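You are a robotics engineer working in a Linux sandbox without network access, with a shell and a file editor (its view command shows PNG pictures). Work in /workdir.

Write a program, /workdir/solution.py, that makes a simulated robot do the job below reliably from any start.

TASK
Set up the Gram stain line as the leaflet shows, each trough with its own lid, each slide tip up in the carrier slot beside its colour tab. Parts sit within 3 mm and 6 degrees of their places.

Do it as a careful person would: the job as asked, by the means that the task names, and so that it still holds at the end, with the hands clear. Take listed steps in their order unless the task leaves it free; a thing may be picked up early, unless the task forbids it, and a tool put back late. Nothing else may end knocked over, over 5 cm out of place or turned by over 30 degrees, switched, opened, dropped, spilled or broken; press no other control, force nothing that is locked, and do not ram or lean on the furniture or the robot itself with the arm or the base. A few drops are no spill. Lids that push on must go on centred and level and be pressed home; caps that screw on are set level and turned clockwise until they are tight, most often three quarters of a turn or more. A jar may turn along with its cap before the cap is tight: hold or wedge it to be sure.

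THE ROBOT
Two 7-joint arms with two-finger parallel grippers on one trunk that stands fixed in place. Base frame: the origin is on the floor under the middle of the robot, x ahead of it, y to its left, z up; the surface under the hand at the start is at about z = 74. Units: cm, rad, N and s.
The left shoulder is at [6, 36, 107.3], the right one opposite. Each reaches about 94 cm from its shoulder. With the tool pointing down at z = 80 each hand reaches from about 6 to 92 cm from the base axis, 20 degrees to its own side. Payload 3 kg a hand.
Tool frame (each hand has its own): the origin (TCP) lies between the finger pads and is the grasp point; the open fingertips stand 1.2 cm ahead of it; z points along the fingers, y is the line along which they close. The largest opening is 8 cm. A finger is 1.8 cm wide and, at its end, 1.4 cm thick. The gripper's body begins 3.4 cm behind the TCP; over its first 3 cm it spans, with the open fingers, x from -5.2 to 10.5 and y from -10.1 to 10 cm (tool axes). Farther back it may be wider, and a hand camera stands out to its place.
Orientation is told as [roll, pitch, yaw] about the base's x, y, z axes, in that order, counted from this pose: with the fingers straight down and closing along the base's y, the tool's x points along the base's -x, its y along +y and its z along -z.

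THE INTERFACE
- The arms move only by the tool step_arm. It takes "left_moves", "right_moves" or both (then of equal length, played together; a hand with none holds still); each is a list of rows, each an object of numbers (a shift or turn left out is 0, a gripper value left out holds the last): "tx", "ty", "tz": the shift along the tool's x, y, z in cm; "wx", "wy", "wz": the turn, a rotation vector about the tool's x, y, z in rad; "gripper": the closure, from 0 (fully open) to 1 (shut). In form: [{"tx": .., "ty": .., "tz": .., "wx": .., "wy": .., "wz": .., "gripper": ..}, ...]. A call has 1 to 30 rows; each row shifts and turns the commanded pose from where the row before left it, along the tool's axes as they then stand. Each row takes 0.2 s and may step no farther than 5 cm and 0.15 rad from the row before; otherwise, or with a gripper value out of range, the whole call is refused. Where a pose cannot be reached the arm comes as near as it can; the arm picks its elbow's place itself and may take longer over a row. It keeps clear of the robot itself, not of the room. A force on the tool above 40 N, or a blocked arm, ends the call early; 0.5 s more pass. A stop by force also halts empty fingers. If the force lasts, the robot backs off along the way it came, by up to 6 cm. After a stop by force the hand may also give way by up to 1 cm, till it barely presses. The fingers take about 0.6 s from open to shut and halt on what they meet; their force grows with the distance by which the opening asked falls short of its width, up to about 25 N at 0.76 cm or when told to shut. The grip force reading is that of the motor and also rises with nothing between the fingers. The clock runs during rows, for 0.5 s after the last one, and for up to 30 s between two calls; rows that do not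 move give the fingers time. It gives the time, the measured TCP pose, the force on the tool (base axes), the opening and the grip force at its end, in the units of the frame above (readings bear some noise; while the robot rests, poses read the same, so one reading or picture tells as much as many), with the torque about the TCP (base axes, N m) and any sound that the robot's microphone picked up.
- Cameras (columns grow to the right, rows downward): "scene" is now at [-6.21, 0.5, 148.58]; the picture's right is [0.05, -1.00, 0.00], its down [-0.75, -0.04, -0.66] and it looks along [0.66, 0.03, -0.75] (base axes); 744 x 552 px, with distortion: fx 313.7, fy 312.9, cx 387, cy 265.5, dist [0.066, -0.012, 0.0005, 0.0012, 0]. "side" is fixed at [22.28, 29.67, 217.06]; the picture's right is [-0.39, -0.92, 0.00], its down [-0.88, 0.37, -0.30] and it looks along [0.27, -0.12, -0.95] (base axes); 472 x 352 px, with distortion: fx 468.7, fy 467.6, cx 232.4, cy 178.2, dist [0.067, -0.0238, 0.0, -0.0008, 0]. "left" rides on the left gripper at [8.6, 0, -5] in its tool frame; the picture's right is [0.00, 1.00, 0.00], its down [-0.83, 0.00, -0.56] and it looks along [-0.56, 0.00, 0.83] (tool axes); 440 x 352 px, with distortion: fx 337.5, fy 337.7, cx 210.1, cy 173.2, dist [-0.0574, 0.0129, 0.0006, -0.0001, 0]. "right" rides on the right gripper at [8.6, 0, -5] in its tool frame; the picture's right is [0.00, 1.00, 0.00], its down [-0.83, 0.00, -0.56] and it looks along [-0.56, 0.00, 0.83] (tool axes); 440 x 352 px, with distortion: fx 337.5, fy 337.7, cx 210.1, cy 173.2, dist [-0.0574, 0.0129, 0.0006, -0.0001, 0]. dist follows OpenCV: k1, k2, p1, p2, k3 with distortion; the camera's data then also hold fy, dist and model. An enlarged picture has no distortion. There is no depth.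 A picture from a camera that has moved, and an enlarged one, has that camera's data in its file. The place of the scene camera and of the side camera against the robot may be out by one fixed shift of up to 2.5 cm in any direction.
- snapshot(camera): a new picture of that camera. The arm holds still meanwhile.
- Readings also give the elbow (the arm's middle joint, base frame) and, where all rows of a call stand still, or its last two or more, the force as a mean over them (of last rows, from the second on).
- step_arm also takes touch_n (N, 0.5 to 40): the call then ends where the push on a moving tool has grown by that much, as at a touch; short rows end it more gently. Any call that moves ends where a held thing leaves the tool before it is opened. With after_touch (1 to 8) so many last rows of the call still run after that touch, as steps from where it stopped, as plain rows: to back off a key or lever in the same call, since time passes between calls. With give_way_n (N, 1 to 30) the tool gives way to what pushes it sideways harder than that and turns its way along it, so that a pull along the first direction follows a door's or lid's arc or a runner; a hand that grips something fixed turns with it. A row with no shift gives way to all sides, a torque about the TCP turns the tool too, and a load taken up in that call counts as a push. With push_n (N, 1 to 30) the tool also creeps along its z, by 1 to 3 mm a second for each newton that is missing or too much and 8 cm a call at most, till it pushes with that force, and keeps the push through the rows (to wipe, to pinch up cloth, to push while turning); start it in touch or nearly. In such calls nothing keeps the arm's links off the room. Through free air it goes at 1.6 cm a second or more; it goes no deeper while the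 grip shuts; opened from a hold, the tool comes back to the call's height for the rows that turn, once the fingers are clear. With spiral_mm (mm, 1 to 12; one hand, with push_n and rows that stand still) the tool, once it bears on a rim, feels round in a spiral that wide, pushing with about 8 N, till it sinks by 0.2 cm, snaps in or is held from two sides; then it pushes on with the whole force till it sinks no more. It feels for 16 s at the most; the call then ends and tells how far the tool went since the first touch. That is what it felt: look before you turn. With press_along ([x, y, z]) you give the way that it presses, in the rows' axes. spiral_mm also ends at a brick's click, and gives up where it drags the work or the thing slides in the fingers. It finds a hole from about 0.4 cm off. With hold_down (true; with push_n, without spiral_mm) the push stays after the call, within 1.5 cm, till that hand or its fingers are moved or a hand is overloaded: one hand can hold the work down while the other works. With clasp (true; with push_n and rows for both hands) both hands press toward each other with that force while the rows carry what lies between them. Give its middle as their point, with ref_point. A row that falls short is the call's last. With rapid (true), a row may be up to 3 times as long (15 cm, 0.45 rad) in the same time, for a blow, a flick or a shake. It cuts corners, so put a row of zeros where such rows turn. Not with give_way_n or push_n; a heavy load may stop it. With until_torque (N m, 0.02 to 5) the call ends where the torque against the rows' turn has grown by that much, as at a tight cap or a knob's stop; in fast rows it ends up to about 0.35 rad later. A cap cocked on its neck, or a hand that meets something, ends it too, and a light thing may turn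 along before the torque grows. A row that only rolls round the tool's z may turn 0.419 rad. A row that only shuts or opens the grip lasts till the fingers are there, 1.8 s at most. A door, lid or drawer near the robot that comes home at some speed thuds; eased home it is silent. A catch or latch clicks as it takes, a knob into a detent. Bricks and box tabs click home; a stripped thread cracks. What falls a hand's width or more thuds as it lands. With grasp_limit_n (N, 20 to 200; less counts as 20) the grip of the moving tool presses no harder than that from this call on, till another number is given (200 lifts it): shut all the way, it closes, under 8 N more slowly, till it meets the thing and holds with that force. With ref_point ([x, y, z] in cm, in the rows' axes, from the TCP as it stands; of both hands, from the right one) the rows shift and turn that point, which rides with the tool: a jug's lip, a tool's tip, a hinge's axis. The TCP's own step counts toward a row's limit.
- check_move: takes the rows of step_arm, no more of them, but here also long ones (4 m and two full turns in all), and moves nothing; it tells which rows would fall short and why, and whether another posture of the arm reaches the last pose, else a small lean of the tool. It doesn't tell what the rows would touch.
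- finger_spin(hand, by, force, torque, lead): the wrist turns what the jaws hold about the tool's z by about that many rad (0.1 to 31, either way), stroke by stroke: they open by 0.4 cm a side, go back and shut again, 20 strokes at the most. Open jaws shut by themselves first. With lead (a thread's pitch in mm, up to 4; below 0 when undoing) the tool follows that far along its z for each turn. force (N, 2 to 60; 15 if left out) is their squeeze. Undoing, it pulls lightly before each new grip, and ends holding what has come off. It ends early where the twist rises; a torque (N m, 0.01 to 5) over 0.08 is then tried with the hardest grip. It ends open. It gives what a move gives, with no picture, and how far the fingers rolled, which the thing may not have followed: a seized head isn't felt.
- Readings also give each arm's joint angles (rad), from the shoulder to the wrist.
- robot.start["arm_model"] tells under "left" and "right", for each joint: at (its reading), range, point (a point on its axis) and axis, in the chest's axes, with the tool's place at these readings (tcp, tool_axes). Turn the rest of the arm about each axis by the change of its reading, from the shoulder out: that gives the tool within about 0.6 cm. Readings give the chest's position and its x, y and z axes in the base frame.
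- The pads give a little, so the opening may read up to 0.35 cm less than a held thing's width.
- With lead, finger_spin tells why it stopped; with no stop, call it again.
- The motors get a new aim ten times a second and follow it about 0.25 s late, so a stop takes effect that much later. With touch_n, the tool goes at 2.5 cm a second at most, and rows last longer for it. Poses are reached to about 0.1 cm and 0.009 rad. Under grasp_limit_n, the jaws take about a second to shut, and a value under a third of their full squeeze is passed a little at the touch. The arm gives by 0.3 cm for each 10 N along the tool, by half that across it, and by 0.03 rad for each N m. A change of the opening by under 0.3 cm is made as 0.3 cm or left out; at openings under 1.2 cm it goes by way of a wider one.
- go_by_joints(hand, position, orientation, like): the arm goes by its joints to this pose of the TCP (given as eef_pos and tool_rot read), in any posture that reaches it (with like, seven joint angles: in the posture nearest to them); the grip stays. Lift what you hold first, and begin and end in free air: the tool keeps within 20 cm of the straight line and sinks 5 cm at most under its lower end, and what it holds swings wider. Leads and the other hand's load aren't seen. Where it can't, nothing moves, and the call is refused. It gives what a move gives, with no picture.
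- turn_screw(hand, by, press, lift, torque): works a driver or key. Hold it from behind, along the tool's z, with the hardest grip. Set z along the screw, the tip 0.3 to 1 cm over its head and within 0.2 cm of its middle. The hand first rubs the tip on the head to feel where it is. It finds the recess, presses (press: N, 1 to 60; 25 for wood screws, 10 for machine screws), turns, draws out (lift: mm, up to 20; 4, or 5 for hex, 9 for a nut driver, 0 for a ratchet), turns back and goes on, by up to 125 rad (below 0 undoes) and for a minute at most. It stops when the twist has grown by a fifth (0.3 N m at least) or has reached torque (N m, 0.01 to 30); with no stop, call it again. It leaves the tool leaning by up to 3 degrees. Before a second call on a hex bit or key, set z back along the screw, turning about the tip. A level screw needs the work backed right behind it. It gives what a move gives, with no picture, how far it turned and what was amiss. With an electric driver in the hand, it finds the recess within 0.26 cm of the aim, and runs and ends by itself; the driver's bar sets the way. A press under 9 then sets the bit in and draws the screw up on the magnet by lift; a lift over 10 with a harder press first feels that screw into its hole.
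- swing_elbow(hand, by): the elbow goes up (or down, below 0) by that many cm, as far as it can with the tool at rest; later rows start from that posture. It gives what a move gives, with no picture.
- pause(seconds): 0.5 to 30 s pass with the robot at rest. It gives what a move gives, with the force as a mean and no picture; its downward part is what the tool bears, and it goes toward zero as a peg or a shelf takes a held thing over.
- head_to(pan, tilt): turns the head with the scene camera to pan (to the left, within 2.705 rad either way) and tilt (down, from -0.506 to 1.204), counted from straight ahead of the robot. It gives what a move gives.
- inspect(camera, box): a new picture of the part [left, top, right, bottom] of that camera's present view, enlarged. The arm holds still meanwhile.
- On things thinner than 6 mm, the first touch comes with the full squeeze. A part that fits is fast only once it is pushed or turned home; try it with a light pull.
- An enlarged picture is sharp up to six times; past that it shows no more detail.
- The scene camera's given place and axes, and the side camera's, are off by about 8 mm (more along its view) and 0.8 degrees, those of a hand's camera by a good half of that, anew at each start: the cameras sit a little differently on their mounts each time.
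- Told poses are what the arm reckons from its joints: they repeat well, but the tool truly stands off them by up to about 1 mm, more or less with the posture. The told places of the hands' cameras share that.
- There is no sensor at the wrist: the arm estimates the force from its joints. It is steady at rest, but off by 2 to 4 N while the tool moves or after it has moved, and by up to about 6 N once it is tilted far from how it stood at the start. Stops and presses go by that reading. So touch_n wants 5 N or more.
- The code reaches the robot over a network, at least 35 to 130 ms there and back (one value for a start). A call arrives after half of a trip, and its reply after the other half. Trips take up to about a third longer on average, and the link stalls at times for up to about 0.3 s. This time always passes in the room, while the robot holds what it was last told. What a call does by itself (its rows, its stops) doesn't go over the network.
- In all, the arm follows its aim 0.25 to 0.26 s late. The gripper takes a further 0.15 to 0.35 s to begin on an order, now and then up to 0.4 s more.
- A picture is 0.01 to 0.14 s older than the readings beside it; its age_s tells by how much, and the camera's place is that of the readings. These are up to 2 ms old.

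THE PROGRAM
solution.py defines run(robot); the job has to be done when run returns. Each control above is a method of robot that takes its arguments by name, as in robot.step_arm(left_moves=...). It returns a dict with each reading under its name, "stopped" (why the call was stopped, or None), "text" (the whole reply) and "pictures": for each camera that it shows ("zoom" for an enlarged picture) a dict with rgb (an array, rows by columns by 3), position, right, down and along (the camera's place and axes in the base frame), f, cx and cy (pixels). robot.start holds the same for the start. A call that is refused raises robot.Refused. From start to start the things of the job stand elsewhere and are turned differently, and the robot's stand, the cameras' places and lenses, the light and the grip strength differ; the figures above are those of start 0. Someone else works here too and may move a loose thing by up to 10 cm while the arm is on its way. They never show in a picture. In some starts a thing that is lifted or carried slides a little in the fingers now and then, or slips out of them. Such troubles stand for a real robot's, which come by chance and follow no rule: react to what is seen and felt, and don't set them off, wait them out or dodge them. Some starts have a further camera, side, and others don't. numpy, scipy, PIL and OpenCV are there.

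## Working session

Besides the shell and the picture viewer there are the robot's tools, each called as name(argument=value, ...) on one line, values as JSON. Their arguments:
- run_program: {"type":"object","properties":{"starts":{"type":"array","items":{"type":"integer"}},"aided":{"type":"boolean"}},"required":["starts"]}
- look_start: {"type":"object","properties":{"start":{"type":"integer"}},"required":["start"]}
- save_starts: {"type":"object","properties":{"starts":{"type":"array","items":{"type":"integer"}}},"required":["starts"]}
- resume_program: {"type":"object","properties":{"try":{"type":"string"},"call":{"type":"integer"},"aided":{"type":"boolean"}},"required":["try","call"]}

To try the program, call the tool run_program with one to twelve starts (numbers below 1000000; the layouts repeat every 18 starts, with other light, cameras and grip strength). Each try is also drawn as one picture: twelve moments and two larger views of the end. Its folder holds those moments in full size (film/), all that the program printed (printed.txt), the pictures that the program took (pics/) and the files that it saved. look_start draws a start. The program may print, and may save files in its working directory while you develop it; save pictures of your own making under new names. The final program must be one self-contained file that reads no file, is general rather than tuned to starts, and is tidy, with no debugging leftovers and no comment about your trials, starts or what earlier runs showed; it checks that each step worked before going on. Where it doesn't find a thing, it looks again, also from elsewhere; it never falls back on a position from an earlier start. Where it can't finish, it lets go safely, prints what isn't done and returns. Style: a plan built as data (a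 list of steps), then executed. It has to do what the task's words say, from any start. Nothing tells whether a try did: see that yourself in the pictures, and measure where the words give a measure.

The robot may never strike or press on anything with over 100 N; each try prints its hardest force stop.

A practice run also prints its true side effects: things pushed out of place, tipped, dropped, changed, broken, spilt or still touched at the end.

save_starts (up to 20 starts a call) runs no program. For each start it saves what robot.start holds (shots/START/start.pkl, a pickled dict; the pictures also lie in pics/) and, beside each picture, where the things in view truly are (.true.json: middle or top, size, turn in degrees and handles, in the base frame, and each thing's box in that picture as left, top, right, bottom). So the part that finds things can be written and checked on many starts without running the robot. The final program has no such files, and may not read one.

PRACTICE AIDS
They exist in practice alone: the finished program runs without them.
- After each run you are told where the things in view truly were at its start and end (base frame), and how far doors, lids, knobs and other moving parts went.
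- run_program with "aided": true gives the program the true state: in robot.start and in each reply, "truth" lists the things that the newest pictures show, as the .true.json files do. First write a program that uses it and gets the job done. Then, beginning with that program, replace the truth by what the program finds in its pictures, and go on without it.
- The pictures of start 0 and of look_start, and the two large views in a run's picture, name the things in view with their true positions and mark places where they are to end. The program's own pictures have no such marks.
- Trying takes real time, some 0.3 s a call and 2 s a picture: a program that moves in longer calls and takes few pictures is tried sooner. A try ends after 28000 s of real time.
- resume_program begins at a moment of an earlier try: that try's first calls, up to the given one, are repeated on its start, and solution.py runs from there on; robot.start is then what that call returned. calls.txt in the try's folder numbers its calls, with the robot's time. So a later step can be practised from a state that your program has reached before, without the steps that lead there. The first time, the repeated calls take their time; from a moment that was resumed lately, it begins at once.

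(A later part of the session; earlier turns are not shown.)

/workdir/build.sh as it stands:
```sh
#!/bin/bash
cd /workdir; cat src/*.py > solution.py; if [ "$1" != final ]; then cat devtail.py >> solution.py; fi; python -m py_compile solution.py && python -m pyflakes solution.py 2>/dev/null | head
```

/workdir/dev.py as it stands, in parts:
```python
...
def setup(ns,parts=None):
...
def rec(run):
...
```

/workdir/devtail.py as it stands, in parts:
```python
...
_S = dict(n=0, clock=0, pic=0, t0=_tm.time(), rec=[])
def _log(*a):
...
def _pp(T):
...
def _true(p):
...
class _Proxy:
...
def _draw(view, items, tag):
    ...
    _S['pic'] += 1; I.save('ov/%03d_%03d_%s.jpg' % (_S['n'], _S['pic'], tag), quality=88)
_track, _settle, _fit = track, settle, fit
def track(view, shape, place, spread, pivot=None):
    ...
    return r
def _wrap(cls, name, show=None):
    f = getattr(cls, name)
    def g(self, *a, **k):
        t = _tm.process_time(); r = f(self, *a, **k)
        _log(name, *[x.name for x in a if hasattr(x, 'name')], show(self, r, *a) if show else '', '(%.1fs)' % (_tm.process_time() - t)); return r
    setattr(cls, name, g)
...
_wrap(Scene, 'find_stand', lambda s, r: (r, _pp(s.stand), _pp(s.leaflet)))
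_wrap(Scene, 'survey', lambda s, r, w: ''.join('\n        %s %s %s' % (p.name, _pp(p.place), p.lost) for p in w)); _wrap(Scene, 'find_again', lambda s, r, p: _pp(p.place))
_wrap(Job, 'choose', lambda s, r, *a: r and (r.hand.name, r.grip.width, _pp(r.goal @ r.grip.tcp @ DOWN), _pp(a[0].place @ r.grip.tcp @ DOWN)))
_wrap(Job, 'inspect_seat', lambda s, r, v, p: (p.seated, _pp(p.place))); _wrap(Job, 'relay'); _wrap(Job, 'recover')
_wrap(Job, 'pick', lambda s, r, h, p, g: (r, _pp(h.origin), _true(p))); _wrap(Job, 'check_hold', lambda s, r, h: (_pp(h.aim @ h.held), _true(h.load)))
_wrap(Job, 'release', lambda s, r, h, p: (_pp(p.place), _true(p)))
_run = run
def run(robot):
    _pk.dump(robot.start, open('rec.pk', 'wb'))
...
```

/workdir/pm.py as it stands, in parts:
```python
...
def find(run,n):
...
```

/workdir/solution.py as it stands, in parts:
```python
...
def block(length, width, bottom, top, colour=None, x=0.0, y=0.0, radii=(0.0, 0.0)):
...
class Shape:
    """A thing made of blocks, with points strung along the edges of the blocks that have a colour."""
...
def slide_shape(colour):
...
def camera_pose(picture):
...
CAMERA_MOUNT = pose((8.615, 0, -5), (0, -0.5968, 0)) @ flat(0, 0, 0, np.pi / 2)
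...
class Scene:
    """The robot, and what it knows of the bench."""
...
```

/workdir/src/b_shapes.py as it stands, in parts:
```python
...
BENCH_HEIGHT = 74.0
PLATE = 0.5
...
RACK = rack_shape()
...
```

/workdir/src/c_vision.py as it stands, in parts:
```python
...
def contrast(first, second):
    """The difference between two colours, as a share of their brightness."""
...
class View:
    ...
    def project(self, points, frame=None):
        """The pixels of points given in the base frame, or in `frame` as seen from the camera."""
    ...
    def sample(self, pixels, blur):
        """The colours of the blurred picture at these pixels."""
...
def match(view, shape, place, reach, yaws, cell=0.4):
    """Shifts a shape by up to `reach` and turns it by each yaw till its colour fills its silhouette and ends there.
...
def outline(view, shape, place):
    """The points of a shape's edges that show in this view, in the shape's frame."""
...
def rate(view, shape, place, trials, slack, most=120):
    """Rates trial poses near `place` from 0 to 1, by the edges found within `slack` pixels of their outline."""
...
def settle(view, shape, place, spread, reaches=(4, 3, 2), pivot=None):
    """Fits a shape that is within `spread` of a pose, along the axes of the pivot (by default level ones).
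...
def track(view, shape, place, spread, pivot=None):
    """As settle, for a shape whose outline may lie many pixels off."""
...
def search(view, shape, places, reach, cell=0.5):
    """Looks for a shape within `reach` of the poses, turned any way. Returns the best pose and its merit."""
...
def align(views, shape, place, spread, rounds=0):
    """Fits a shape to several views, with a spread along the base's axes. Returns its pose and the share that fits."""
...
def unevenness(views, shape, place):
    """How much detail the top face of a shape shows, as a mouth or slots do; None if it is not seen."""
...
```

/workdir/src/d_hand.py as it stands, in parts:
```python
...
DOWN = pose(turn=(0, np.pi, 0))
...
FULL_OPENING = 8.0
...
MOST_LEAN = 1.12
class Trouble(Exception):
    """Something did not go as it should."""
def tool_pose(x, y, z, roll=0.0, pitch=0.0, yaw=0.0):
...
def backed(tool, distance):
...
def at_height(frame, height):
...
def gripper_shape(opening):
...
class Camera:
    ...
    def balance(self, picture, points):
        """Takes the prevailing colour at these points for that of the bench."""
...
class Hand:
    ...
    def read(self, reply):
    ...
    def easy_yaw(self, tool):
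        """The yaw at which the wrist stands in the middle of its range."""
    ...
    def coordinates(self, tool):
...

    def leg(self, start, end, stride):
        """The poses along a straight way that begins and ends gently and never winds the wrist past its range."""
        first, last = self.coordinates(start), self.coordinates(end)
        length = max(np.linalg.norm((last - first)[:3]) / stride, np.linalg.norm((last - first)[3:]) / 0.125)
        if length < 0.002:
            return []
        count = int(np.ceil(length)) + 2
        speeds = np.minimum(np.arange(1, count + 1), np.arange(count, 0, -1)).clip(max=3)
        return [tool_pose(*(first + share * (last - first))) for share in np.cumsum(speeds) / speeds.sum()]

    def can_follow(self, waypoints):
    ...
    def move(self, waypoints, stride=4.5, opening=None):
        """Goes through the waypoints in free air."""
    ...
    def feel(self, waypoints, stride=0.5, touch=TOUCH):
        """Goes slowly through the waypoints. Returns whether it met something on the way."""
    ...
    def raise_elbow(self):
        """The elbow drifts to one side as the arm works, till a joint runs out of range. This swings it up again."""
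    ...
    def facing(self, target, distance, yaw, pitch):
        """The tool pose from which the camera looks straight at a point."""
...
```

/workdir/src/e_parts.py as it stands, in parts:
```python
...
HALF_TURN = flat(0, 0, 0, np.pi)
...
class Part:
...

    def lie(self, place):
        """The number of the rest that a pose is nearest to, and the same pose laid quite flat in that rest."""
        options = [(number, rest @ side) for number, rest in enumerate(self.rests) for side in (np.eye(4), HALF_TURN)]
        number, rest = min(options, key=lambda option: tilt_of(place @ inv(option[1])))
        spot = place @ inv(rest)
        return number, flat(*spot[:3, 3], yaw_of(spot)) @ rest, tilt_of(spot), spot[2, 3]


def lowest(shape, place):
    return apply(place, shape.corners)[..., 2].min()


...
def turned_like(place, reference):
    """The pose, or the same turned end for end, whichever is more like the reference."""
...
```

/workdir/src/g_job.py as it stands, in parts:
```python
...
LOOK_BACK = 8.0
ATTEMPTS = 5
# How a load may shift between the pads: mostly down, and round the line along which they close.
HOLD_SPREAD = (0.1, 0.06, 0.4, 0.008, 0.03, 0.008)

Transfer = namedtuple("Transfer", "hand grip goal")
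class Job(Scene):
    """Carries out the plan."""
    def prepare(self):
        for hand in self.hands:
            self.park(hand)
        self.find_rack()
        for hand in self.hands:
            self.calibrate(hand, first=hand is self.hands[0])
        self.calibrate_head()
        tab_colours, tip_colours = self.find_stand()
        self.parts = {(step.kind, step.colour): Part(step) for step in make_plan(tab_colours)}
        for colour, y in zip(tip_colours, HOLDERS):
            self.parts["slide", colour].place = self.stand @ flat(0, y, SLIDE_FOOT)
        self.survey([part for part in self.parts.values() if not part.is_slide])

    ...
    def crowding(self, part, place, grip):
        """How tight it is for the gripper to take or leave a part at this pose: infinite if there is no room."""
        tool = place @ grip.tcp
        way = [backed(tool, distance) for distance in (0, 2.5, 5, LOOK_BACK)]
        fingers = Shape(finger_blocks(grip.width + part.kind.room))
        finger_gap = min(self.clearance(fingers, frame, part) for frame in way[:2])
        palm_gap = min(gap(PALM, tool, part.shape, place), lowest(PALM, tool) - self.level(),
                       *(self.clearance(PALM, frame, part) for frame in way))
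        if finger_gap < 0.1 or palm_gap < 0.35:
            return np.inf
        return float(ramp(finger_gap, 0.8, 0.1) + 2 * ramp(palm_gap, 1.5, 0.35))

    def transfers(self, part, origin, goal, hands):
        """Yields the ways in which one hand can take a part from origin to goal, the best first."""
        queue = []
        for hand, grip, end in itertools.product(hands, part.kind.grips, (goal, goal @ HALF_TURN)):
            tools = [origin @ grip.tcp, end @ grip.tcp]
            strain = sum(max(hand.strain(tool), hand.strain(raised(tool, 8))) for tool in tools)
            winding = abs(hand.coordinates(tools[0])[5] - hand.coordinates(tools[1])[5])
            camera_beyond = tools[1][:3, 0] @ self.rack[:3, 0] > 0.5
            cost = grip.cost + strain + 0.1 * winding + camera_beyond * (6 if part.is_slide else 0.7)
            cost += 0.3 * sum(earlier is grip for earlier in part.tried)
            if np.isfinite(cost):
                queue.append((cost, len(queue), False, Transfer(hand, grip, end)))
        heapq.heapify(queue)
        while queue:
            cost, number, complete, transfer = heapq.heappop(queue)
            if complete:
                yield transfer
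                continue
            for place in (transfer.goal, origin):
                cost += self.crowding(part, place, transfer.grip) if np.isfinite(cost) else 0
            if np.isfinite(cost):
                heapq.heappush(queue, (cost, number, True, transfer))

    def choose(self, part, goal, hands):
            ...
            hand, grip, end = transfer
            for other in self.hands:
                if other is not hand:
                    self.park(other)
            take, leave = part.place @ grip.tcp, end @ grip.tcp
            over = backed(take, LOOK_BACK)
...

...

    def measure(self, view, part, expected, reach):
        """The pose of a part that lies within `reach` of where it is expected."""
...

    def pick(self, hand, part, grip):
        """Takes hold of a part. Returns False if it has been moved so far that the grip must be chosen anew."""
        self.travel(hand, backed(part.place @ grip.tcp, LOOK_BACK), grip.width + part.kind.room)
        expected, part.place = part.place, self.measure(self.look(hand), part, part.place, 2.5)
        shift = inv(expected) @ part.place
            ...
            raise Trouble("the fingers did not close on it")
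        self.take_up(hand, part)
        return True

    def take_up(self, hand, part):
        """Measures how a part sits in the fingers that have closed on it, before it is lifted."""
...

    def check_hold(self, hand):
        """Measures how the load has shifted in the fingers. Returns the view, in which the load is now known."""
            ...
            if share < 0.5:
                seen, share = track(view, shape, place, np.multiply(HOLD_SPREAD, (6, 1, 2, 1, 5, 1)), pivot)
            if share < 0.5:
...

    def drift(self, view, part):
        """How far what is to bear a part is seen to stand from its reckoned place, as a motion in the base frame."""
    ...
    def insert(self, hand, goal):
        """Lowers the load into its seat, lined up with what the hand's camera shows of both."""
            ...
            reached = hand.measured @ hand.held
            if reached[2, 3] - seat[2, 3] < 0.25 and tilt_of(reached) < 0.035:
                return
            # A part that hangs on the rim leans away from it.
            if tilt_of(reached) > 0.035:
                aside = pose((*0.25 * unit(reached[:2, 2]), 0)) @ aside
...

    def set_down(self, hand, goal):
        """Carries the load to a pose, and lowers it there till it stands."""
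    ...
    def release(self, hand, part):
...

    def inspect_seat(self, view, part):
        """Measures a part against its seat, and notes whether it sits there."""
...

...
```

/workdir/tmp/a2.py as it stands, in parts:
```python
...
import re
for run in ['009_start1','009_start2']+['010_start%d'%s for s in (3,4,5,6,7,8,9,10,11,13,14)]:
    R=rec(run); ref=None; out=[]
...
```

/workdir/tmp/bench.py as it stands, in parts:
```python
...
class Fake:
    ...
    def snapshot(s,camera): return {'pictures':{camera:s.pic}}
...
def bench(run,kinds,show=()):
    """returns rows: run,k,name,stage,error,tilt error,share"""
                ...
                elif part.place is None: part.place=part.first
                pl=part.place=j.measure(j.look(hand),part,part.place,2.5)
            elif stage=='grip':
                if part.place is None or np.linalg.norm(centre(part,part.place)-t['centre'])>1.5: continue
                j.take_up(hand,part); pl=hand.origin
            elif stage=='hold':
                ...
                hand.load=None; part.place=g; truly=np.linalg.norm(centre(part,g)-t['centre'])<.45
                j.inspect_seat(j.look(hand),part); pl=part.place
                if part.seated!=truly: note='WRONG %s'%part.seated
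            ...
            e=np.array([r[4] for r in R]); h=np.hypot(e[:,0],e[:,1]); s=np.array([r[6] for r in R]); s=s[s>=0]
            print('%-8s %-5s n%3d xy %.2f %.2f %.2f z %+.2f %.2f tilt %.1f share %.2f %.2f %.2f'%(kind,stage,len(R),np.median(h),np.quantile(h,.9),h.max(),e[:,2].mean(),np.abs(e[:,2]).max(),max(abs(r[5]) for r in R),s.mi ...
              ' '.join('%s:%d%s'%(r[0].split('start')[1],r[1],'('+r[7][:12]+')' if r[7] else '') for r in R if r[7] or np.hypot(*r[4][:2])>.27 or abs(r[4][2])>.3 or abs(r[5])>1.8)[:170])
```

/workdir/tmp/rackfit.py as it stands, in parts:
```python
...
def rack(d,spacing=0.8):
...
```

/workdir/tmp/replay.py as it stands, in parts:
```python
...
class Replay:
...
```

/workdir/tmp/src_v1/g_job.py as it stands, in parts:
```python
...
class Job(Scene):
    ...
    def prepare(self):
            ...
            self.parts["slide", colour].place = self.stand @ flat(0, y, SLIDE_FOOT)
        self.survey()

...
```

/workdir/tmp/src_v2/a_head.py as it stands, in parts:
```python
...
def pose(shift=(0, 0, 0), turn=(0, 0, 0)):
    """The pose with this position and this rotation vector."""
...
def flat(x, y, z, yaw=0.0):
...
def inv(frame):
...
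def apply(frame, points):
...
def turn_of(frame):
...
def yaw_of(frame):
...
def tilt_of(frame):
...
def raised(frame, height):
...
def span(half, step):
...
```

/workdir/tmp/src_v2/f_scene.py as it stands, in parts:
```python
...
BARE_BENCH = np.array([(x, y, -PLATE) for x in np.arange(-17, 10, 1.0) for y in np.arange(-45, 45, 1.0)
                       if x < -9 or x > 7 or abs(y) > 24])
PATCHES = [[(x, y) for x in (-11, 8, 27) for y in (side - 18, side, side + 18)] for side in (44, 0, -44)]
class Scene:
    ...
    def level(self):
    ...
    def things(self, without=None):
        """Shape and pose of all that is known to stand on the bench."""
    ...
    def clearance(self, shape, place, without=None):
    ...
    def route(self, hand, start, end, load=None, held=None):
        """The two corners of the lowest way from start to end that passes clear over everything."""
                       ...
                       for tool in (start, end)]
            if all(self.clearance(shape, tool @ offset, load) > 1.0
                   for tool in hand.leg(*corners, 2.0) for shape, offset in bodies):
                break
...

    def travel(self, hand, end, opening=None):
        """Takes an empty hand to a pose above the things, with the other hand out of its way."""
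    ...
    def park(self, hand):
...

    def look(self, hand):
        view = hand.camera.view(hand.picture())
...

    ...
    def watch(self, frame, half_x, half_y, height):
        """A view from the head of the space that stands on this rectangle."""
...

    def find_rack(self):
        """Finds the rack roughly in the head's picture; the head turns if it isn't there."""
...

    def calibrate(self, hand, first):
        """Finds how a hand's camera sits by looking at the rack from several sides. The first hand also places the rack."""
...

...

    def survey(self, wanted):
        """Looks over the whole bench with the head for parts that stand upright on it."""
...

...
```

```bash
cd /workdir && python - <<'E'
p='src/e_parts.py'; s=open(p).read()
a=s.index('    def lie(self'); b=s.index('def lowest(')
s=s[:a]+'''    def nearest_rest(self, place):
        """The number of the rest that is most like a pose, and that rest turned end for end if need be."""
        options = [(number, rest @ side) for number, rest in enumerate(self.rests) for side in (np.eye(4), HALF_TURN)]
        return min(options, key=lambda option: tilt_of(place @ inv(option[1])))

    def flattened(self, place, level):
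        """The pose laid quite flat on the bench, or None if it leans or is raised."""
        rest = self.nearest_rest(place)[1]
        spot = place @ inv(rest)
        if tilt_of(spot) < 0.05 and spot[2, 3] < level + 0.3:
            return flat(*spot[:2, 3], level, yaw_of(spot)) @ rest
        return None

    def fits(self, seat, place):
        """Whether a pose is as near to the seat as that of a part that sits in it."""
        error = inv(seat) @ turned_like(place, seat)
        play, lean = (0.4, 0.09) if self.is_slide or self.step.kind == "carrier" else (0.3, 0.04)
        return np.abs(error[:2, 3]).max() < play and abs(error[2, 3]) < 0.35 and tilt_of(error) < lean


'''+s[b:]
open(p,'w').write(s)

p='src/f_scene.py'; s=open(p).read()
s=s.replace('''            if all(self.clearance(shape, tool @ offset, load) > 1.0
                   for tool''','''            if all(min(self.clearance(shape, tool @ offset, load), lowest(shape, tool @ offset) - self.level()) > 0.99
                   for tool''')
a=s.index('    def find_rack('); b=s.index('    def calibrate(')
s=s[:a]+'''    def turn_head(self, pan):
        self.robot.head_to(pan=float(pan), tilt=self.robot.start["head pan, tilt"][1])
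        self.overview = self.robot.snapshot(camera="scene")["pictures"]["scene"]

    def find_rack(self):
        """Finds the rack roughly with the head, which turns from side to side if need be, and then faces it."""
        for pan in (0, 0.6, -0.6):
            self.turn_head(pan)
            middle = flat(0, 0, 0, pan) @ flat(55, 0, BENCH_HEIGHT + PLATE)
            self.head.balance(self.overview, apply(middle, BARE_BENCH))
            place, score = match(self.head.view(self.overview), RACK, pose(middle[:3, 3]), 35, span(0.5, 0.05), 0.3)
            self.head.balance(self.overview, apply(place, BARE_BENCH))
            view = self.watch(place, 14, 30, 2)
            place, score = match(view, RACK, place, 9, span(0.06, 0.015), 0.25)
            if score * settle(view, RACK, place, (1.5, 1.5, 1.5, 0.015, 0.015, 0.03), (8, 6, 4, 3, 2))[1] > 0.15:
                self.rack = place
                self.turn_head(np.arctan2(place[1, 3], place[0, 3]))
                return
        raise Trouble("the rack was not found")

'''+s[b:]
a=s.index('    def survey(')
s=s[:a]+'''    def regions(self):
        return [[at_height(self.rack @ flat(x, y, 0), self.level()) for x, y in patches] for patches in PATCHES]

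    def survey(self):
        """Looks over the whole bench with the head for the parts, as they stand at first."""
        regions = [(self.watch(middles[4], 30, 30, 6), middles) for middles in self.regions()]
        for part in self.parts.values():
            if part.place is None:
                finds = []
                for view, middles in regions:
                    view.things = self.things()
                    finds.append(search(view, part.shape, middles, 10))
                place, merit = max(finds, key=lambda find: find[1])
                part.lost = merit < 0.3
                part.place = None if part.lost else place

    def peer(self, target, distance, turns):
        """Views of a point from the nearer hand's camera, with the wrist turned this far from its easy yaw."""
        hand = min(self.hands, key=lambda hand: np.linalg.norm(hand.shoulder - target))
        views = []
        for turn in turns:
            tools = [hand.facing(target, distance, hand.easy_yaw(pose(target)) + turn, pitch) for pitch in (0, -0.3, 0.3)]
            for tool in tools:
                if (np.isfinite(hand.strain(tool)) and self.clearance(gripper_shape(FULL_OPENING), tool) > 2
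                        and hand.can_follow([tool])):
                    self.travel(hand, tool, FULL_OPENING)
                    views.append(self.look(hand))
                    break
        return views

    def outlooks(self, part):
        """Yields views in which to look for a part, each with the middles of the patches to be searched in it."""
        if part.place is not None:
            self.park_all()
            middle = flat(*part.place[:2, 3], self.level())
            yield self.watch(middle, 20, 20, 8), [middle @ flat(x, y, 0) for x in (-6, 6) for y in (-6, 6)]
        for middles in self.regions():
            self.park_all()
            yield self.watch(middles[4], 30, 30, 6), middles
        for middles in self.regions():
            for view in self.peer(middles[1][:3, 3] + (10, 0, 0), 48, (0,)):
                yield view, middles

    def examine(self, part, lead, guesses):
        """Looks from all round at the place of a lead, to tell how a part lies there. Returns its pose, or None."""
        shape, target = part.shape, (lead @ part.shape.middle)[:3, 3]
        views = self.peer(target, 25, (-2, -0.7, 0.7, 2))
        for view in views:
            view.things = [thing for thing in view.things if thing[0] is not shape]
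        return self.identify(views, part, target, guesses) if len(views) > 1 else None

    def identify(self, views, part, target, guesses):
        """Finds the pose of a part that may lie any way up, and lean on other things."""
        shape, leads = part.shape, []
        for rest in part.rests[:3] if not part.is_slide else ():
            places = [match(view, shape, flat(*target[:2], self.level() + height) @ rest, 8, span(1.5, 0.2), 0.4)[0]
                      for view in views for height in (0, 1.6, 7)]
            places.sort(key=lambda place: -sum(rate(view, shape, place, place[None], 8)[0] for view in views))
            leads += places[:2]
        finds = [align(views, shape, guess, (0.3, 0.3, 0.3, 0.03, 0.03, 0.03)) for guess in guesses]
        if max([share for _, share in finds], default=0) < 0.8:
            finds += [align(views, shape, lead, (0.6, 0.6, 0.6, 0.2, 0.2, 0.12), 10) for lead in leads]
        place, share = max(finds, key=lambda find: find[1])
        if len(part.rests) > 1:
            # The outline of a box does not tell which of its faces is the top.
            rolls = np.arange(4) * np.pi / 2 if part.step.kind == "carrier" else (0, np.pi)
            options = [place @ shape.middle @ pose(turn=(roll, 0, 0)) @ inv(shape.middle) for roll in rolls]
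            details = [unevenness(views, shape, option) for option in options]
            place = options[int(np.argmax([0.02 if detail is None else detail for detail in details]))]
            place, share = align(views, shape, place, (0.3, 0.3, 0.3, 0.04, 0.04, 0.04))
        return place if share > 0.5 else None

    def find_again(self, part, seat):
        """Looks for a part near where it was last, then over the whole bench, and finds out how it lies."""
        guesses, tried = ([] if part.place is None else [part.place]), []
        for lead in self.leads(part, seat):
            if all(np.linalg.norm(lead[:2, 3] - other[:2, 3]) > 4 for other in tried):
                tried.append(lead)
                place = self.examine(part, lead, guesses + [lead, seat])
                if place is not None:
                    flattened = part.flattened(place, self.level())
                    part.place, part.lost = place if flattened is None else flattened, False
                    return
        raise Trouble("it was not found")

    def leads(self, part, seat):
        """Yields rough poses at which a lost part may be, the likeliest first."""
        last = [] if part.place is None else [part.place]
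        if part.is_slide or last and np.linalg.norm(part.place[:3, 3] - seat[:3, 3]) < 2:
            yield from last + [seat]
        for view, middles in self.outlooks(part) if not part.is_slide else ():
            view.things = self.things(part)
            place, score = max((match(view, part.shape, middle @ rest, 10, span(1.5, 0.25), 0.5)
                                for middle in middles for rest in part.rests[:3]), key=lambda found: found[1])
            if score > 0.3:
                yield place
            yield from last
            last = []
'''
s=s.replace('''    def look(self, hand):''','''    def park_all(self, but=None):
        for hand in self.hands:
            if hand is not but:
                self.park(hand)

    def look(self, hand):''')
s=s.replace('''        for other in self.hands:
            if other is not hand:
                self.park(other)
        hand.move(self.route(hand, hand.aim, end)''','''        self.park_all(but=hand)
        hand.move(self.route(hand, hand.aim, end)''')
open(p,'w').write(s)

p='src/g_job.py'; s=open(p).read()
s=s.replace('''        for hand in self.hands:
            self.park(hand)
        self.find_rack()''','''        self.park_all()
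        self.find_rack()''')
s=s.replace('self.survey([part for part in self.parts.values() if not part.is_slide])','self.survey()')
s=s.replace('''        finger_gap = min(self.clearance(fingers, frame, part) for frame in way[:2])
''','''        finger_gap = min(self.clearance(fingers, frame, part) for frame in way[:2])
        if finger_gap < 0.1 or lowest(fingers, tool) < self.level() + 0.15:
            return np.inf
''')
s=s.replace('''        if finger_gap < 0.1 or palm_gap < 0.35:''','''        if palm_gap < 0.35:''')
a=s.index('    def transfers('); b=s.index('    def measure(')
s=s[:a]+'''    def transfers(self, part, origin, goals, grips):
        """Yields the ways in which one hand can take a part from origin to one of the goals, the best first."""
        queue, at_origin = [], {}
        for hand, grip in itertools.product(self.hands, grips):
            take = origin @ grip.tcp
            effort = grip.cost + hand.effort(take) + 0.3 * sum(earlier is grip for earlier in part.tried)
            for goal in goals if np.isfinite(effort) else ():
                leave = goal @ grip.tcp
                cost = effort + hand.effort(leave)
                if np.isfinite(cost):
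                    winding = abs(hand.coordinates(take)[5] - hand.coordinates(leave)[5])
                    camera_beyond = leave[:3, 0] @ self.rack[:3, 0] > 0.5
                    cost += 0.1 * winding + camera_beyond * (6 if part.is_slide else 0.7)
                    queue.append((cost, len(queue), False, Transfer(hand, grip, goal)))
        heapq.heapify(queue)
        while queue:
            cost, number, complete, transfer = heapq.heappop(queue)
            if complete:
                yield transfer
                continue
            if id(transfer.grip) not in at_origin:
                at_origin[id(transfer.grip)] = self.crowding(part, origin, transfer.grip)
            cost += at_origin[id(transfer.grip)]
            cost += self.crowding(part, transfer.goal, transfer.grip) if np.isfinite(cost) else 0
            if np.isfinite(cost):
                heapq.heappush(queue, (cost, number, True, transfer))

    def choose(self, part, transfers):
        """The first of the transfers that the arm can really follow, or None."""
        for transfer in itertools.islice(transfers, 30):
            hand, grip, goal = transfer
            self.park_all(but=hand)
            take, leave = part.place @ grip.tcp, goal @ grip.tcp
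            waypoints = self.route(hand, hand.aim, backed(take, LOOK_BACK))[1:] + [take]
            if hand.can_follow(waypoints + self.route(hand, take, leave, part, inv(grip.tcp)) + [leave]):
                return transfer
        return None

    def free_spots(self, part, seat):
        """Frames on bare bench near a part, within reach of a hand that also reaches the seat. Each comes in its free yaws."""
        self.park_all()
        view = self.watch(self.rack, 24, 56, 0)
        footprint = [(x, y, 0) for x in span(6.5, 0.8) for y in span(4, 0.8)]
        middles = [at_height(self.rack @ flat(x, y, 0), self.level()) for x in (-14, -7, 0, 7) for y in span(48, 4)]
        groups = []
        for middle in sorted(middles, key=lambda middle: np.linalg.norm(middle[:2, 3] - part.place[:2, 3])):
            if len(groups) < 8 and any(hand.reaches(middle) and hand.reaches(seat) for hand in self.hands):
                spots = [middle @ flat(0, 0, 0, yaw) for yaw in np.arange(6) * np.pi / 6]
                spots = [spot for spot in spots if self.clearance(part.shape, spot, part) > 2 and np.quantile(
                    contrast(view.sample(view.project(apply(spot, footprint)), 1.5), np.ones(3)), 0.97) < 0.35]
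                groups += [spots + [spot @ HALF_TURN for spot in spots]] if spots else []
        return sum(groups, [])

    def detour(self, part, seat):
        """A transfer to a free spot, on which the part is nearer to upright or easier to take on from; or None."""
        spots, every = self.free_spots(part, seat), part.kind.grips
        grips = [grip for grip in every if tilt_of(part.place @ grip.tcp @ DOWN) < MOST_LEAN
                 and np.isfinite(self.crowding(part, part.place, grip))]
        for number, rest in enumerate(part.rests[:part.nearest_rest(part.place)[0] + 1]):
            verdicts = {}

            def leads_on(transfer):
                if id(transfer.goal) not in verdicts:
                    spot = transfer.goal @ inv(rest)
                    onward = [spot @ flat(0, 0, 0, yaw) @ better for yaw in span(np.pi, np.pi / 2)[1:]
                              for better in part.rests[:number]] or [seat, seat @ HALF_TURN]
                    verdicts[id(transfer.goal)] = any(self.transfers(part, transfer.goal, onward, every))
                return verdicts[id(transfer.goal)]

            goals = [spot @ rest @ side for spot in spots for side in (np.eye(4), HALF_TURN)[:1 + bool(number)]]
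            transfer = self.choose(part, filter(leads_on, self.transfers(part, part.place, goals, grips)))
            if transfer:
                return transfer
        return None

'''+s[b:]
a=s.index('    def measure('); b=s.index('    def pick(')
s=s[:a]+'''    def measure(self, view, part):
        """The pose of a part that should be near the place that is known for it."""
        flattened = part.flattened(part.place, self.level())
        if part.is_slide:
            place, share = track(view, part.shape, part.place, (0.2, 0.2, 0.1, 0.015, 0.04, 0.03))
        elif flattened is None:
            place, share = track(view, part.shape, part.place, (0.2, 0.2, 0.12, 0.02, 0.02, 0.02))
        else:
            starts = [flattened, match(view, part.shape, flattened, 2.5, span(0.15, 0.03), 0.15)[0]]
            place, share = max((track(view, part.shape, start, (0.3, 0.3, 0.06, 0.002, 0.002, 0.03))
                                for start in starts), key=lambda found: found[1])
        if share < 0.5:
            raise Trouble("it is not where it was")
        return place

'''+s[b:]
s=s.replace('self.measure(self.look(hand), part, part.place, 2.5)','self.measure(self.look(hand), part)')
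s=s.replace('''        self.take_up(hand, part)
        return True''','''        self.take_up(hand, part, grip)
        return True''')
a=s.index('    def take_up('); b=s.index('    def check_hold(')
s=s[:a]+'''    def take_up(self, hand, part, grip):
        """Measures how a part sits in the fingers that have closed on it, before it is lifted."""
        view = self.look(hand)
        if part.is_slide:
            place = self.measure(view, part)
        else:
            # The pads have centred the part between them and turned it square to them.
            off = inv(hand.aim) @ part.place @ grip.tcp
            place = hand.aim @ pose(off[:3, 3] * (1, 0, 1), turn_of(off) * (0, 1, 0)) @ inv(grip.tcp)
            place, share = settle(view, part.shape, place, (0.1, 0.05, 0.06, 0.004, 0.004, 0.006), pivot=hand.aim)
            if share < 0.5 and outline(view, part.shape, place).worth.sum() > 12:
                raise Trouble("it has moved from where it was")
        hand.origin, hand.held = place, inv(hand.aim) @ place
        hand.load, part.place, part.seated = part, None, False

'''+s[b:]
s=s.replace('HOLD_SPREAD = (0.1, 0.06, 0.4, 0.008, 0.03, 0.008)','HOLD_SPREAD = (0.1, 0.06, 0.4, 0.008, 0.02, 0.008)')
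s=s.replace('np.multiply(HOLD_SPREAD, (6, 1, 2, 1, 5, 1))','np.multiply(HOLD_SPREAD, (6, 1, 2, 1, 7, 1))')
s=s.replace('''            if reached[2, 3] - seat[2, 3] < 0.25 and tilt_of(reached) < 0.035:
                return
            # A part that hangs on the rim leans away from it.
            if tilt_of(reached) > 0.035:''','''            if reached[2, 3] - seat[2, 3] < min(0.42 * part.kind.entry, 0.5) and tilt_of(reached) < 0.05:
                return
            # A part that hangs on the rim leans away from it.
            if tilt_of(reached) > 0.035:''')
a=s.index('    def inspect_seat(')
s=s[:a]+'''    def note_place(self, part, seat, place):
        """Notes whether a part that was seen at this pose sits in the seat that was seen with it."""
        part.seated, part.place, part.lost = part.fits(seat, place), place, False
        if part.seated:
            error = inv(seat) @ turned_like(place, seat) if part.step.kind == "carrier" else np.eye(4)
            part.place = self.goal(part) @ flat(*error[:2, 3], 0, yaw_of(error))

    def inspect_seat(self, view, part):
        """Measures a part that was just let go against its seat. If it seems amiss it counts as lost."""
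        seat = self.drift(view, part) @ self.goal(part)
        spread = (0.1, 0.1, 0.15, 0.02, 0.04, 0.03) if part.is_slide else (0.15, 0.15, 0.15, 0.02, 0.02, 0.02)
        place, share = track(view, part.shape, seat, spread)
        if share > 0.6 and part.fits(seat, place):
            self.note_place(part, seat, place)
        else:
            part.lost = True

    def attempt(self, part):
        """One try at bringing a part to its place, or a stage nearer to it."""
        seat = self.goal(part)
        if part.lost:
            self.note_place(part, seat, self.find_again(part, seat))
            if part.seated:
                return
        direct = self.choose(part, self.transfers(part, part.place, [seat, seat @ HALF_TURN], part.kind.grips))
        transfer = direct or not part.is_slide and self.detour(part, seat)
        if not transfer:
            raise Trouble("no hand can take it to its place")
        hand, grip, goal = transfer
        self.busy = hand
        if not self.pick(hand, part, grip):
            return
        part.tried.append(grip)
        if direct:
            self.insert(hand, goal)
        else:
            self.set_down(hand, goal)
        self.release(hand, part)
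        if direct:
            self.inspect_seat(self.look(hand), part)

    def recover(self, hand, part):
        """After a trouble: puts back what the hand still holds, and leaves it empty and clear of the things."""
        if hand.load is part and hand.opening > 0.05:
            try:
                hand.raise_elbow()
                self.set_down(hand, hand.origin)
            except Trouble:
                if hand.opening > 0.05:
                    hand.feel([raised(hand.aim, self.level() - lowest(part.shape, hand.aim @ hand.held))])
        self.release(hand, part)
        part.lost = True

    def do_step(self, part):
        for _ in range(ATTEMPTS):
            self.busy = None
            try:
                self.attempt(part)
            except Trouble as trouble:
                print(f"{part.name}: {trouble}")
                if self.busy is None:
                    part.lost = True
                    return
                self.recover(self.busy, part)
            if part.seated:
                return

    def review(self):
        """Looks over the rack with the head. A part that does not show in its seat counts as lost."""
        self.park_all()
        view = self.watch(self.rack, 9, 24, 10)
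        for part in self.parts.values():
            if part.seated and outline(view, part.shape, part.place).worth.sum() > 12:
                if settle(view, part.shape, part.place, (0.15, 0.15, 0.15, 0.01, 0.01, 0.01))[1] < 0.4:
                    part.seated, part.lost = False, True

    def execute(self):
        self.prepare()
        for _ in range(ROUNDS):
            for part in self.parts.values():
                if not part.seated and (part.step.after is None or self.parts[part.step.after].seated):
                    self.do_step(part)
            self.review()
            if all(part.seated for part in self.parts.values()):
                return


def run(robot):
    job = Job(robot)
    job.execute()
    missing = [part.name for part in job.parts.values() if not part.seated]
    print("Not done: " + ", ".join(missing) if missing else "The stain line is set up.")
'''
s=s.replace('ATTEMPTS = 5\n','ATTEMPTS = 8\nROUNDS = 3\n')
open(p,'w').write(s)

p='src/f_scene.py'; s=open(p).read()
s=s.replace('''                    flattened = part.flattened(place, self.level())
                    part.place, part.lost = place if flattened is None else flattened, False
                    return
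''','''                    flattened = part.flattened(place, self.level())
                    return place if flattened is None else flattened
''').replace("then over the whole bench, and finds out how it lies.","then over the whole bench. Returns its pose.")
open(p,'w').write(s)

p='src/d_hand.py'; s=open(p).read()
s=s.replace('''    def leg(self''','''    def effort(self, tool):
        """The strain of taking or leaving something with this tool pose."""
        strain = self.strain(tool)
        return max(strain, self.strain(raised(tool, 8))) if np.isfinite(strain) else strain

    def reaches(self, place):
        return np.isfinite(self.effort(tool_pose(*raised(place, 5)[:3, 3], yaw=self.easy_yaw(place))))

    def leg(self''')
open(p,'w').write(s)
E
cat tmp/plan.py
```

```text
import sys; sys.path.insert(0,'/workdir')
from dev import *
setup(globals())
cal=pickle.load(open('/workdir/tmp/scal.pkl','rb'))
class Fake:
    def __init__(s,st): s.start=st
def world(s):
    C,col,R=cal[s]; v=View(start(s)['pictures']['scene'],C,col); T=truth(s)
    j=Job(Fake(start(s))); j.rack=R; j.stand=flat(R[0,3]+12.2,R[1,3]-1.15,74)
    L,sc=match(v,LEAFLET,flat(R[0,3]+24,R[1,3],74)@LEAFLET_LEAN,18,span(.4,.05),.8)
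    L,sh=track(v,LEAFLET,L,(.8,.8,0,0,.02,.04),L@inv(LEAFLET_LEAN)); j.leaflet=L
    j.parts={(st.kind,st.colour):Part(st) for st in make_plan(TIP_COLOURS)}
    for (k,c),p in j.parts.items():
        n={'trough':c+' stain trough','lid':c+' trough lid','drip pan':'drip pan','carrier':'slide carrier','slide':c+'-tipped slide'}[k]; t=T[n]
        p.place=flat(*t['centre'][:2],74.8 if k=='slide' else 74,0 if k=='slide' else np.radians(t['yaw']+90))
    return j,(L[:2,3]-j.stand[:2,3]).round(0),round(yaw_of(L),2),round(sc,2),round(sh,2)
if __name__=='__main__':
  for s in range(18):
    j,*info=world(s); t0=time.time(); out=[]
    for p in j.parts.values():
        t=next(j.transfers(p,p.place,j.goal(p),j.hands),None)
        if t is None: out.append('RELAY')
        else:
            e=Rotation.from_matrix((t.grip.tcp@DOWN)[:3,:3]).as_euler('xyz'); far=(t.goal@t.grip.tcp)[0,0]>.5
            out.append(t.hand.name[0].upper()+('%+.1f'%e[1] if abs(e[1])>.01 else '')+('@%.0f'%(t.goal@t.grip.tcp-t.goal)[0,3] if abs(t.grip.tcp[0,3])>.1 else '')+('x' if t.grip.width==3.6 and p.step.kind=='lid' else '')+('f' if far else ''))
        p.place=j.goal(p); p.seated=True
    print(s,*info,' '.join(out),'%.0fs'%(time.time()-t0))
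```

```bash
cd /workdir && python - <<'E'
s=open('devtail.py').read()
a=s.index('_track, _settle, _fit ='); b=s.index('def _wrap(')
s=s[:a]+'''_track, _settle, _fit, _align = track, settle, fit, align
def track(view, shape, place, spread, pivot=None):
    r = _track(view, shape, place, spread, pivot); pv = flat(*place[:3, 3], yaw_of(place)) if pivot is None else pivot
    _log('    track', shape.colour, _pp(inv(pv) @ r[0] @ inv(place) @ pv), '%.2f' % r[1]); _draw(view, [(shape, r[0])], 'track'); return r
def settle(view, shape, place, spread, reaches=(4, 3, 2), pivot=None):
    r = _settle(view, shape, place, spread, reaches, pivot)
    if view.size[0] == 440 or len(shape.blocks) > 5 or spread[0] == 0.15: _log('    settle', shape.colour, _pp(r[0]), '%.2f' % r[1]); _draw(view, [(shape, r[0])], 'settle')
    return r
def fit(sights, spread, reaches=(5, 3, 2), start=None):
    r = _fit(sights, spread, reaches, start)
    if len(spread) != 6 or spread[0] == 1.5: _log('    fit', np.array2string(r[0], precision=3), np.array(r[1]))
    return r
def _tag(job, sh):
    for n in ('RACK', 'RACK_PLATE', 'STAND', 'LEAFLET'):
        if sh is globals()[n]: return n
    for k, p in job.parts.items():
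        if p.shape is sh: return k
    return float(2 * abs(sh.highs[0, 1]))
def _dumpview(job, v): return dict({k: getattr(v, k) for k in ('told', 'pose', 'focal', 'centre', 'distortion', 'size')}, rgb=v.rgb.astype(np.float16), things=[(_tag(job, sh), pl) for sh, pl in v.things])
def _truth(p):
    c = p.step.colour; return _S.get('T', {}).get({'trough': c + ' stain trough', 'lid': c + ' trough lid', 'drip pan': 'drip pan', 'carrier': 'slide carrier', 'slide': c + '-tipped slide'}[p.step.kind])
_identify = Scene.identify
def identify(self, views, part, target, guesses):
    t = _tm.process_time(); r = _identify(self, views, part, target, guesses)
    _pk.dump(dict(views=[_dumpview(self, v) for v in views], key=(part.step.kind, part.step.colour), target=target, guesses=guesses, truth=_truth(part), result=r, rack=self.rack), open('id_%03d.pk' % _S['n'], 'wb'))
    _log('IDENT', part.name, len(views), 'target', target, r is not None and ((r @ part.shape.middle)[:3, 3], 'tilt %.0f' % np.degrees(tilt_of(r))), _true(part), '(%.0fs)' % (_tm.process_time() - t))
    return r
Scene.identify = identify
'''+s[b:]
s=s.replace("_wrap(Scene, 'survey', lambda s, r, w: ''.join('\\n        %s %s %s' % (p.name, _pp(p.place), p.lost) for p in w)); _wrap(Scene, 'find_again', lambda s, r, p: _pp(p.place))",
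 "_wrap(Scene, 'survey', lambda s, r: [p.name for p in s.parts.values() if p.lost]); _wrap(Scene, 'find_again', lambda s, r, *a: _pp(r)); _wrap(Job, 'review', lambda s, r: [p.name for p in s.parts.values() if not p.seated]); _wrap(Job, 'free_spots', lambda s, r, *a: len(r))")
s=s.replace("_wrap(Job, 'relay')","_wrap(Job, 'detour')")
s=s.replace('''_run = run
''','''CHAOS = 0
if CHAOS:
    _carry = Job.carry
    def carry(self, hand, goal):
        part = hand.load; rng = _S.setdefault('rng', np.random.default_rng(int(abs(self.robot.start['left_eef_pos'][0]) * 1000)))
        if not hasattr(part, 'dropped') and not part.is_slide:
            part.dropped = True
            if rng.random() < {'trough': .6, 'lid': .25, 'drip pan': .6, 'carrier': .9}[part.step.kind]:
                a, b = self.route(hand, hand.aim, goal @ inv(hand.held), hand.load, hand.held)
                d = np.linalg.norm(a[:2, 3] - b[:2, 3]); f = min(rng.uniform(2, 16) / d, .85)
                ca, cb = hand.coordinates(a), hand.coordinates(b)
                c = ca + f * (cb - ca); c[2] += 1; c[3:5] += rng.uniform(-1, 1, 2) * (.45, .2) * (part.step.kind != 'lid'); e = c + (cb - ca) * min(7 / d, 1 - f) * (1, 1, 0, 0, 0, 1)
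                hand.move([a, tool_pose(*c)], 3.5)
                poses = [tool_pose(*(c + k / 3 * (e - c))) for k in (1, 2, 3)]
                try: hand.play(hand.leg(hand.aim, tool_pose(*e), 3.5) + [tool_pose(*e)], opening=min(8, hand.opening + 1.5))
                except Trouble: pass
                hand.grip(0)
                _log('CHAOS', part.name); raise Trouble('dropped on purpose')
        return _carry(self, hand, goal)
    Job.carry = carry
    _plan = make_plan
    _do = Job.do_step
    def do_step(self, part):
        if part.is_slide: part.seated = True; part.shape = Shape([block(.01, .01, 0, .01)] + slide_shape('blue').blocks) if 0 else part.shape
        else: _do(self, part)
    Job.do_step = do_step
_run = run
''')
open('devtail.py','w').write(s)
s=open('build.sh').read()
s=s.replace('fi;','fi; if [ "$1" = chaos ]; then sed -i "s/^CHAOS = 0/CHAOS = 1/" solution.py; fi;')
open('build.sh','w').write(s)

s=open('tmp/plan.py').read()
s=s.replace("t=next(j.transfers(p,p.place,j.goal(p),j.hands),None)","g=j.goal(p); t=next(j.transfers(p,p.place,[g,g@HALF_TURN],p.kind.grips),None)").replace("for s in range(18):","for s in map(int,sys.argv[1:]):")
open('tmp/plan.py','w').write(s)
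s=open('tmp/bench.py').read()
s=s.replace("j.measure(j.look(hand),part,part.place,2.5)","j.measure(j.look(hand),part)")
s=s.replace("j.take_up(hand,part); pl=hand.origin","""tool=camera_pose(c['pic'])@inv(CAMERA_MOUNT); gr=min(part.kind.grips,key=lambda g:np.abs((part.place@g.tcp-tool)[:3]*[5,5,5,1]).sum()); j.take_up(hand,part,gr); pl=hand.origin""")
s=s.replace("j.inspect_seat(j.look(hand),part); pl=part.place","part.seated=False; j.inspect_seat(j.look(hand),part); pl=part.place")
open('tmp/bench.py','w').write(s)
E
./build.sh chaos; ./py tmp/plan.py 0 6 8; cat > tmp/a6.py <<'E'
from tmp.replay import *
setup(globals())
for run in ['010_start%d'%s for s in (3,4,5,6,7,8,9,10,11,12,13,14)]:
    R=rec(run); j=Job(Replay(run)); k=[i for i,r in enumerate(R) if r[0]=='snapshot'][0]
    j.overview=R[k][2]['pictures']['scene']; j.robot.n=k
    middle=flat(55,0,74.5); j.head.balance(j.overview,apply(middle,BARE_BENCH))
    place,s0=match(j.head.view(j.overview),RACK,middle,35,span(.5,.05),.3); j.head.balance(j.overview,apply(place,BARE_BENCH))
    v=j.watch(place,14,30,2); place,sc=match(v,RACK,place,9,span(.06,.015),.25); p2,sh=settle(v,RACK,place,(1.5,1.5,1.5,.015,.015,.03),(8,6,4,3,2))
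    print(run,'%.2f %.2f %.2f'%(s0,sc,sh),place[:3,3],p2[:3,3],R[0][2]['head pan, tilt'])
E
./py tmp/a6.py
```

```text
0 [10.  1.] 0.01 0.75 0.86 R-0.3@-3 L R L L R-0.1@-1 L L L+0.1@-5 L+0.1@4 L L L R L L 13s
6 [12. -4.] -0.19 0.74 0.91 R-0.6@-5 L R-0.1@-3 L L-0.3 R-0.4@-1 L+0.1x R L+0.1@-5 R-0.2@-4 L+0.4f L-0.2 L-0.2 R-0.2 L-0.1 L-0.3 11s
8 [12.  2.] 0.02 0.37 0.72 R R R L+0.4@3 L R Lx L L+0.1@-5 L+0.2@4 R R R R R R 15s
010_start3 0.48 0.60 0.95 [54.75 -4.5  74.5 ] [53.535 -4.437 76.102] [-0.094, 0.885]
010_start4 0.45 0.52 0.97 [62.25 -5.1  74.5 ] [60.61  -4.941 76.4  ] [-0.031, 0.859]
010_start5 0.02 0.00 0.00 [40.  29.7 74.5] [40.  29.7 74.5] [-0.035, 0.824]
010_start6 0.02 0.01 0.15 [39.  38.7 74.5] [38.941 38.624 74.561] [0.086, 0.791]
010_start7 0.47 0.55 0.95 [53.2   5.45 74.5 ] [51.815  5.324 76.115] [0.047, 0.923]
010_start8 0.37 0.47 0.94 [43.6 -0.6 74.5] [42.099 -0.626 76.655] [0.019, 0.988]
010_start9 0.51 0.56 0.94 [61.35 12.65 74.5 ] [59.933 12.266 76.075] [0.175, 0.867]
010_start10 0.56 0.59 0.98 [61.05 -2.7  74.5 ] [59.899 -2.819 75.875] [0.002, 0.833]
010_start11 0.61 0.69 0.94 [59.85  0.   74.5 ] [59.039 -0.008 75.471] [-0.009, 0.852]
010_start12 0.42 0.41 0.95 [61.35 -5.1  74.5 ] [59.124 -4.906 77.061] [-0.124, 0.848]
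010_start13 0.39 0.56 0.94 [65.55 -5.4  74.5 ] [64.125 -5.357 76.168] [-0.028, 0.827]
010_start14 0.55 0.71 0.92 [62.85 11.15 74.5 ] [62.673 11.099 74.709] [0.112, 0.859]
```

```bash
cd /workdir && time ./py tmp/bench.py trough,lid,pan,carrier
```

```text
trough   hover n 60 xy 0.10 0.19 0.88 z -0.07 0.22 tilt 0.0 share 0.73 0.78 0.89 5:57
trough   grip  n 52 xy 0.10 0.17 0.20 z -0.08 0.26 tilt 0.7 share 0.63 0.73 0.80 
trough   hold  n122 xy 0.10 0.16 0.22 z -0.09 0.44 tilt 4.9 share 0.67 0.81 0.88 1:121 1:123 1:125 1:135
trough   seat  n 47 xy 0.11 0.17 0.22 z -0.02 0.15 tilt 0.0 share 0.87 0.93 0.98 
lid      hover n 54 xy 0.10 0.18 0.31 z -0.07 0.20 tilt 0.2 share 0.78 0.92 0.99 11:167 8:108 8:155
lid      grip  n 54 xy 0.10 0.22 0.32 z -0.09 0.22 tilt 0.8 share 0.56 0.75 0.91 8:142
lid      hold  n121 xy 0.10 0.19 0.26 z -0.09 0.43 tilt 4.0 share 0.58 0.78 0.95 10:162 10:165 11:184 11:186 11:188 11:194
lid      seat  n 46 xy 0.12 0.20 0.36 z -0.02 0.15 tilt 0.0 share 0.80 0.90 1.00 8:152 8:166
drip pan hover n 34 xy 0.12 0.16 0.18 z -0.08 0.21 tilt 0.0 share 0.65 0.83 0.95 
drip pan grip  n 30 xy 0.15 0.22 0.24 z -0.07 0.22 tilt 0.3 share 0.69 0.74 0.85 
drip pan hold  n 81 xy 0.12 0.25 0.37 z -0.09 0.42 tilt 3.4 share 0.67 0.79 0.89 3:229 8:176 8:203 8:205 8:208 8:237 8:239 8:241 9:238
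drip pan seat  n 11 xy 0.13 0.18 0.20 z -0.01 0.14 tilt 0.0 share 0.93 0.96 0.99 
carrier  hover n 16 xy 0.10 0.14 0.17 z -0.05 0.12 tilt 0.0 share 0.95 0.97 1.00 
carrier  grip  n 16 xy 0.11 0.15 0.16 z -0.06 0.12 tilt 0.7 share 0.88 0.92 0.99 
carrier  hold  n 24 xy 0.08 0.14 0.23 z -0.06 0.18 tilt 0.7 share 0.10 0.74 0.91 1:283(it is not se)
carrier  seat  n 10 xy 0.13 0.15 0.18 z -0.12 0.24 tilt 0.0 share 0.91 0.92 0.95 
real	2m27.287s
user	4m30.132s
sys	0m10.675s
```

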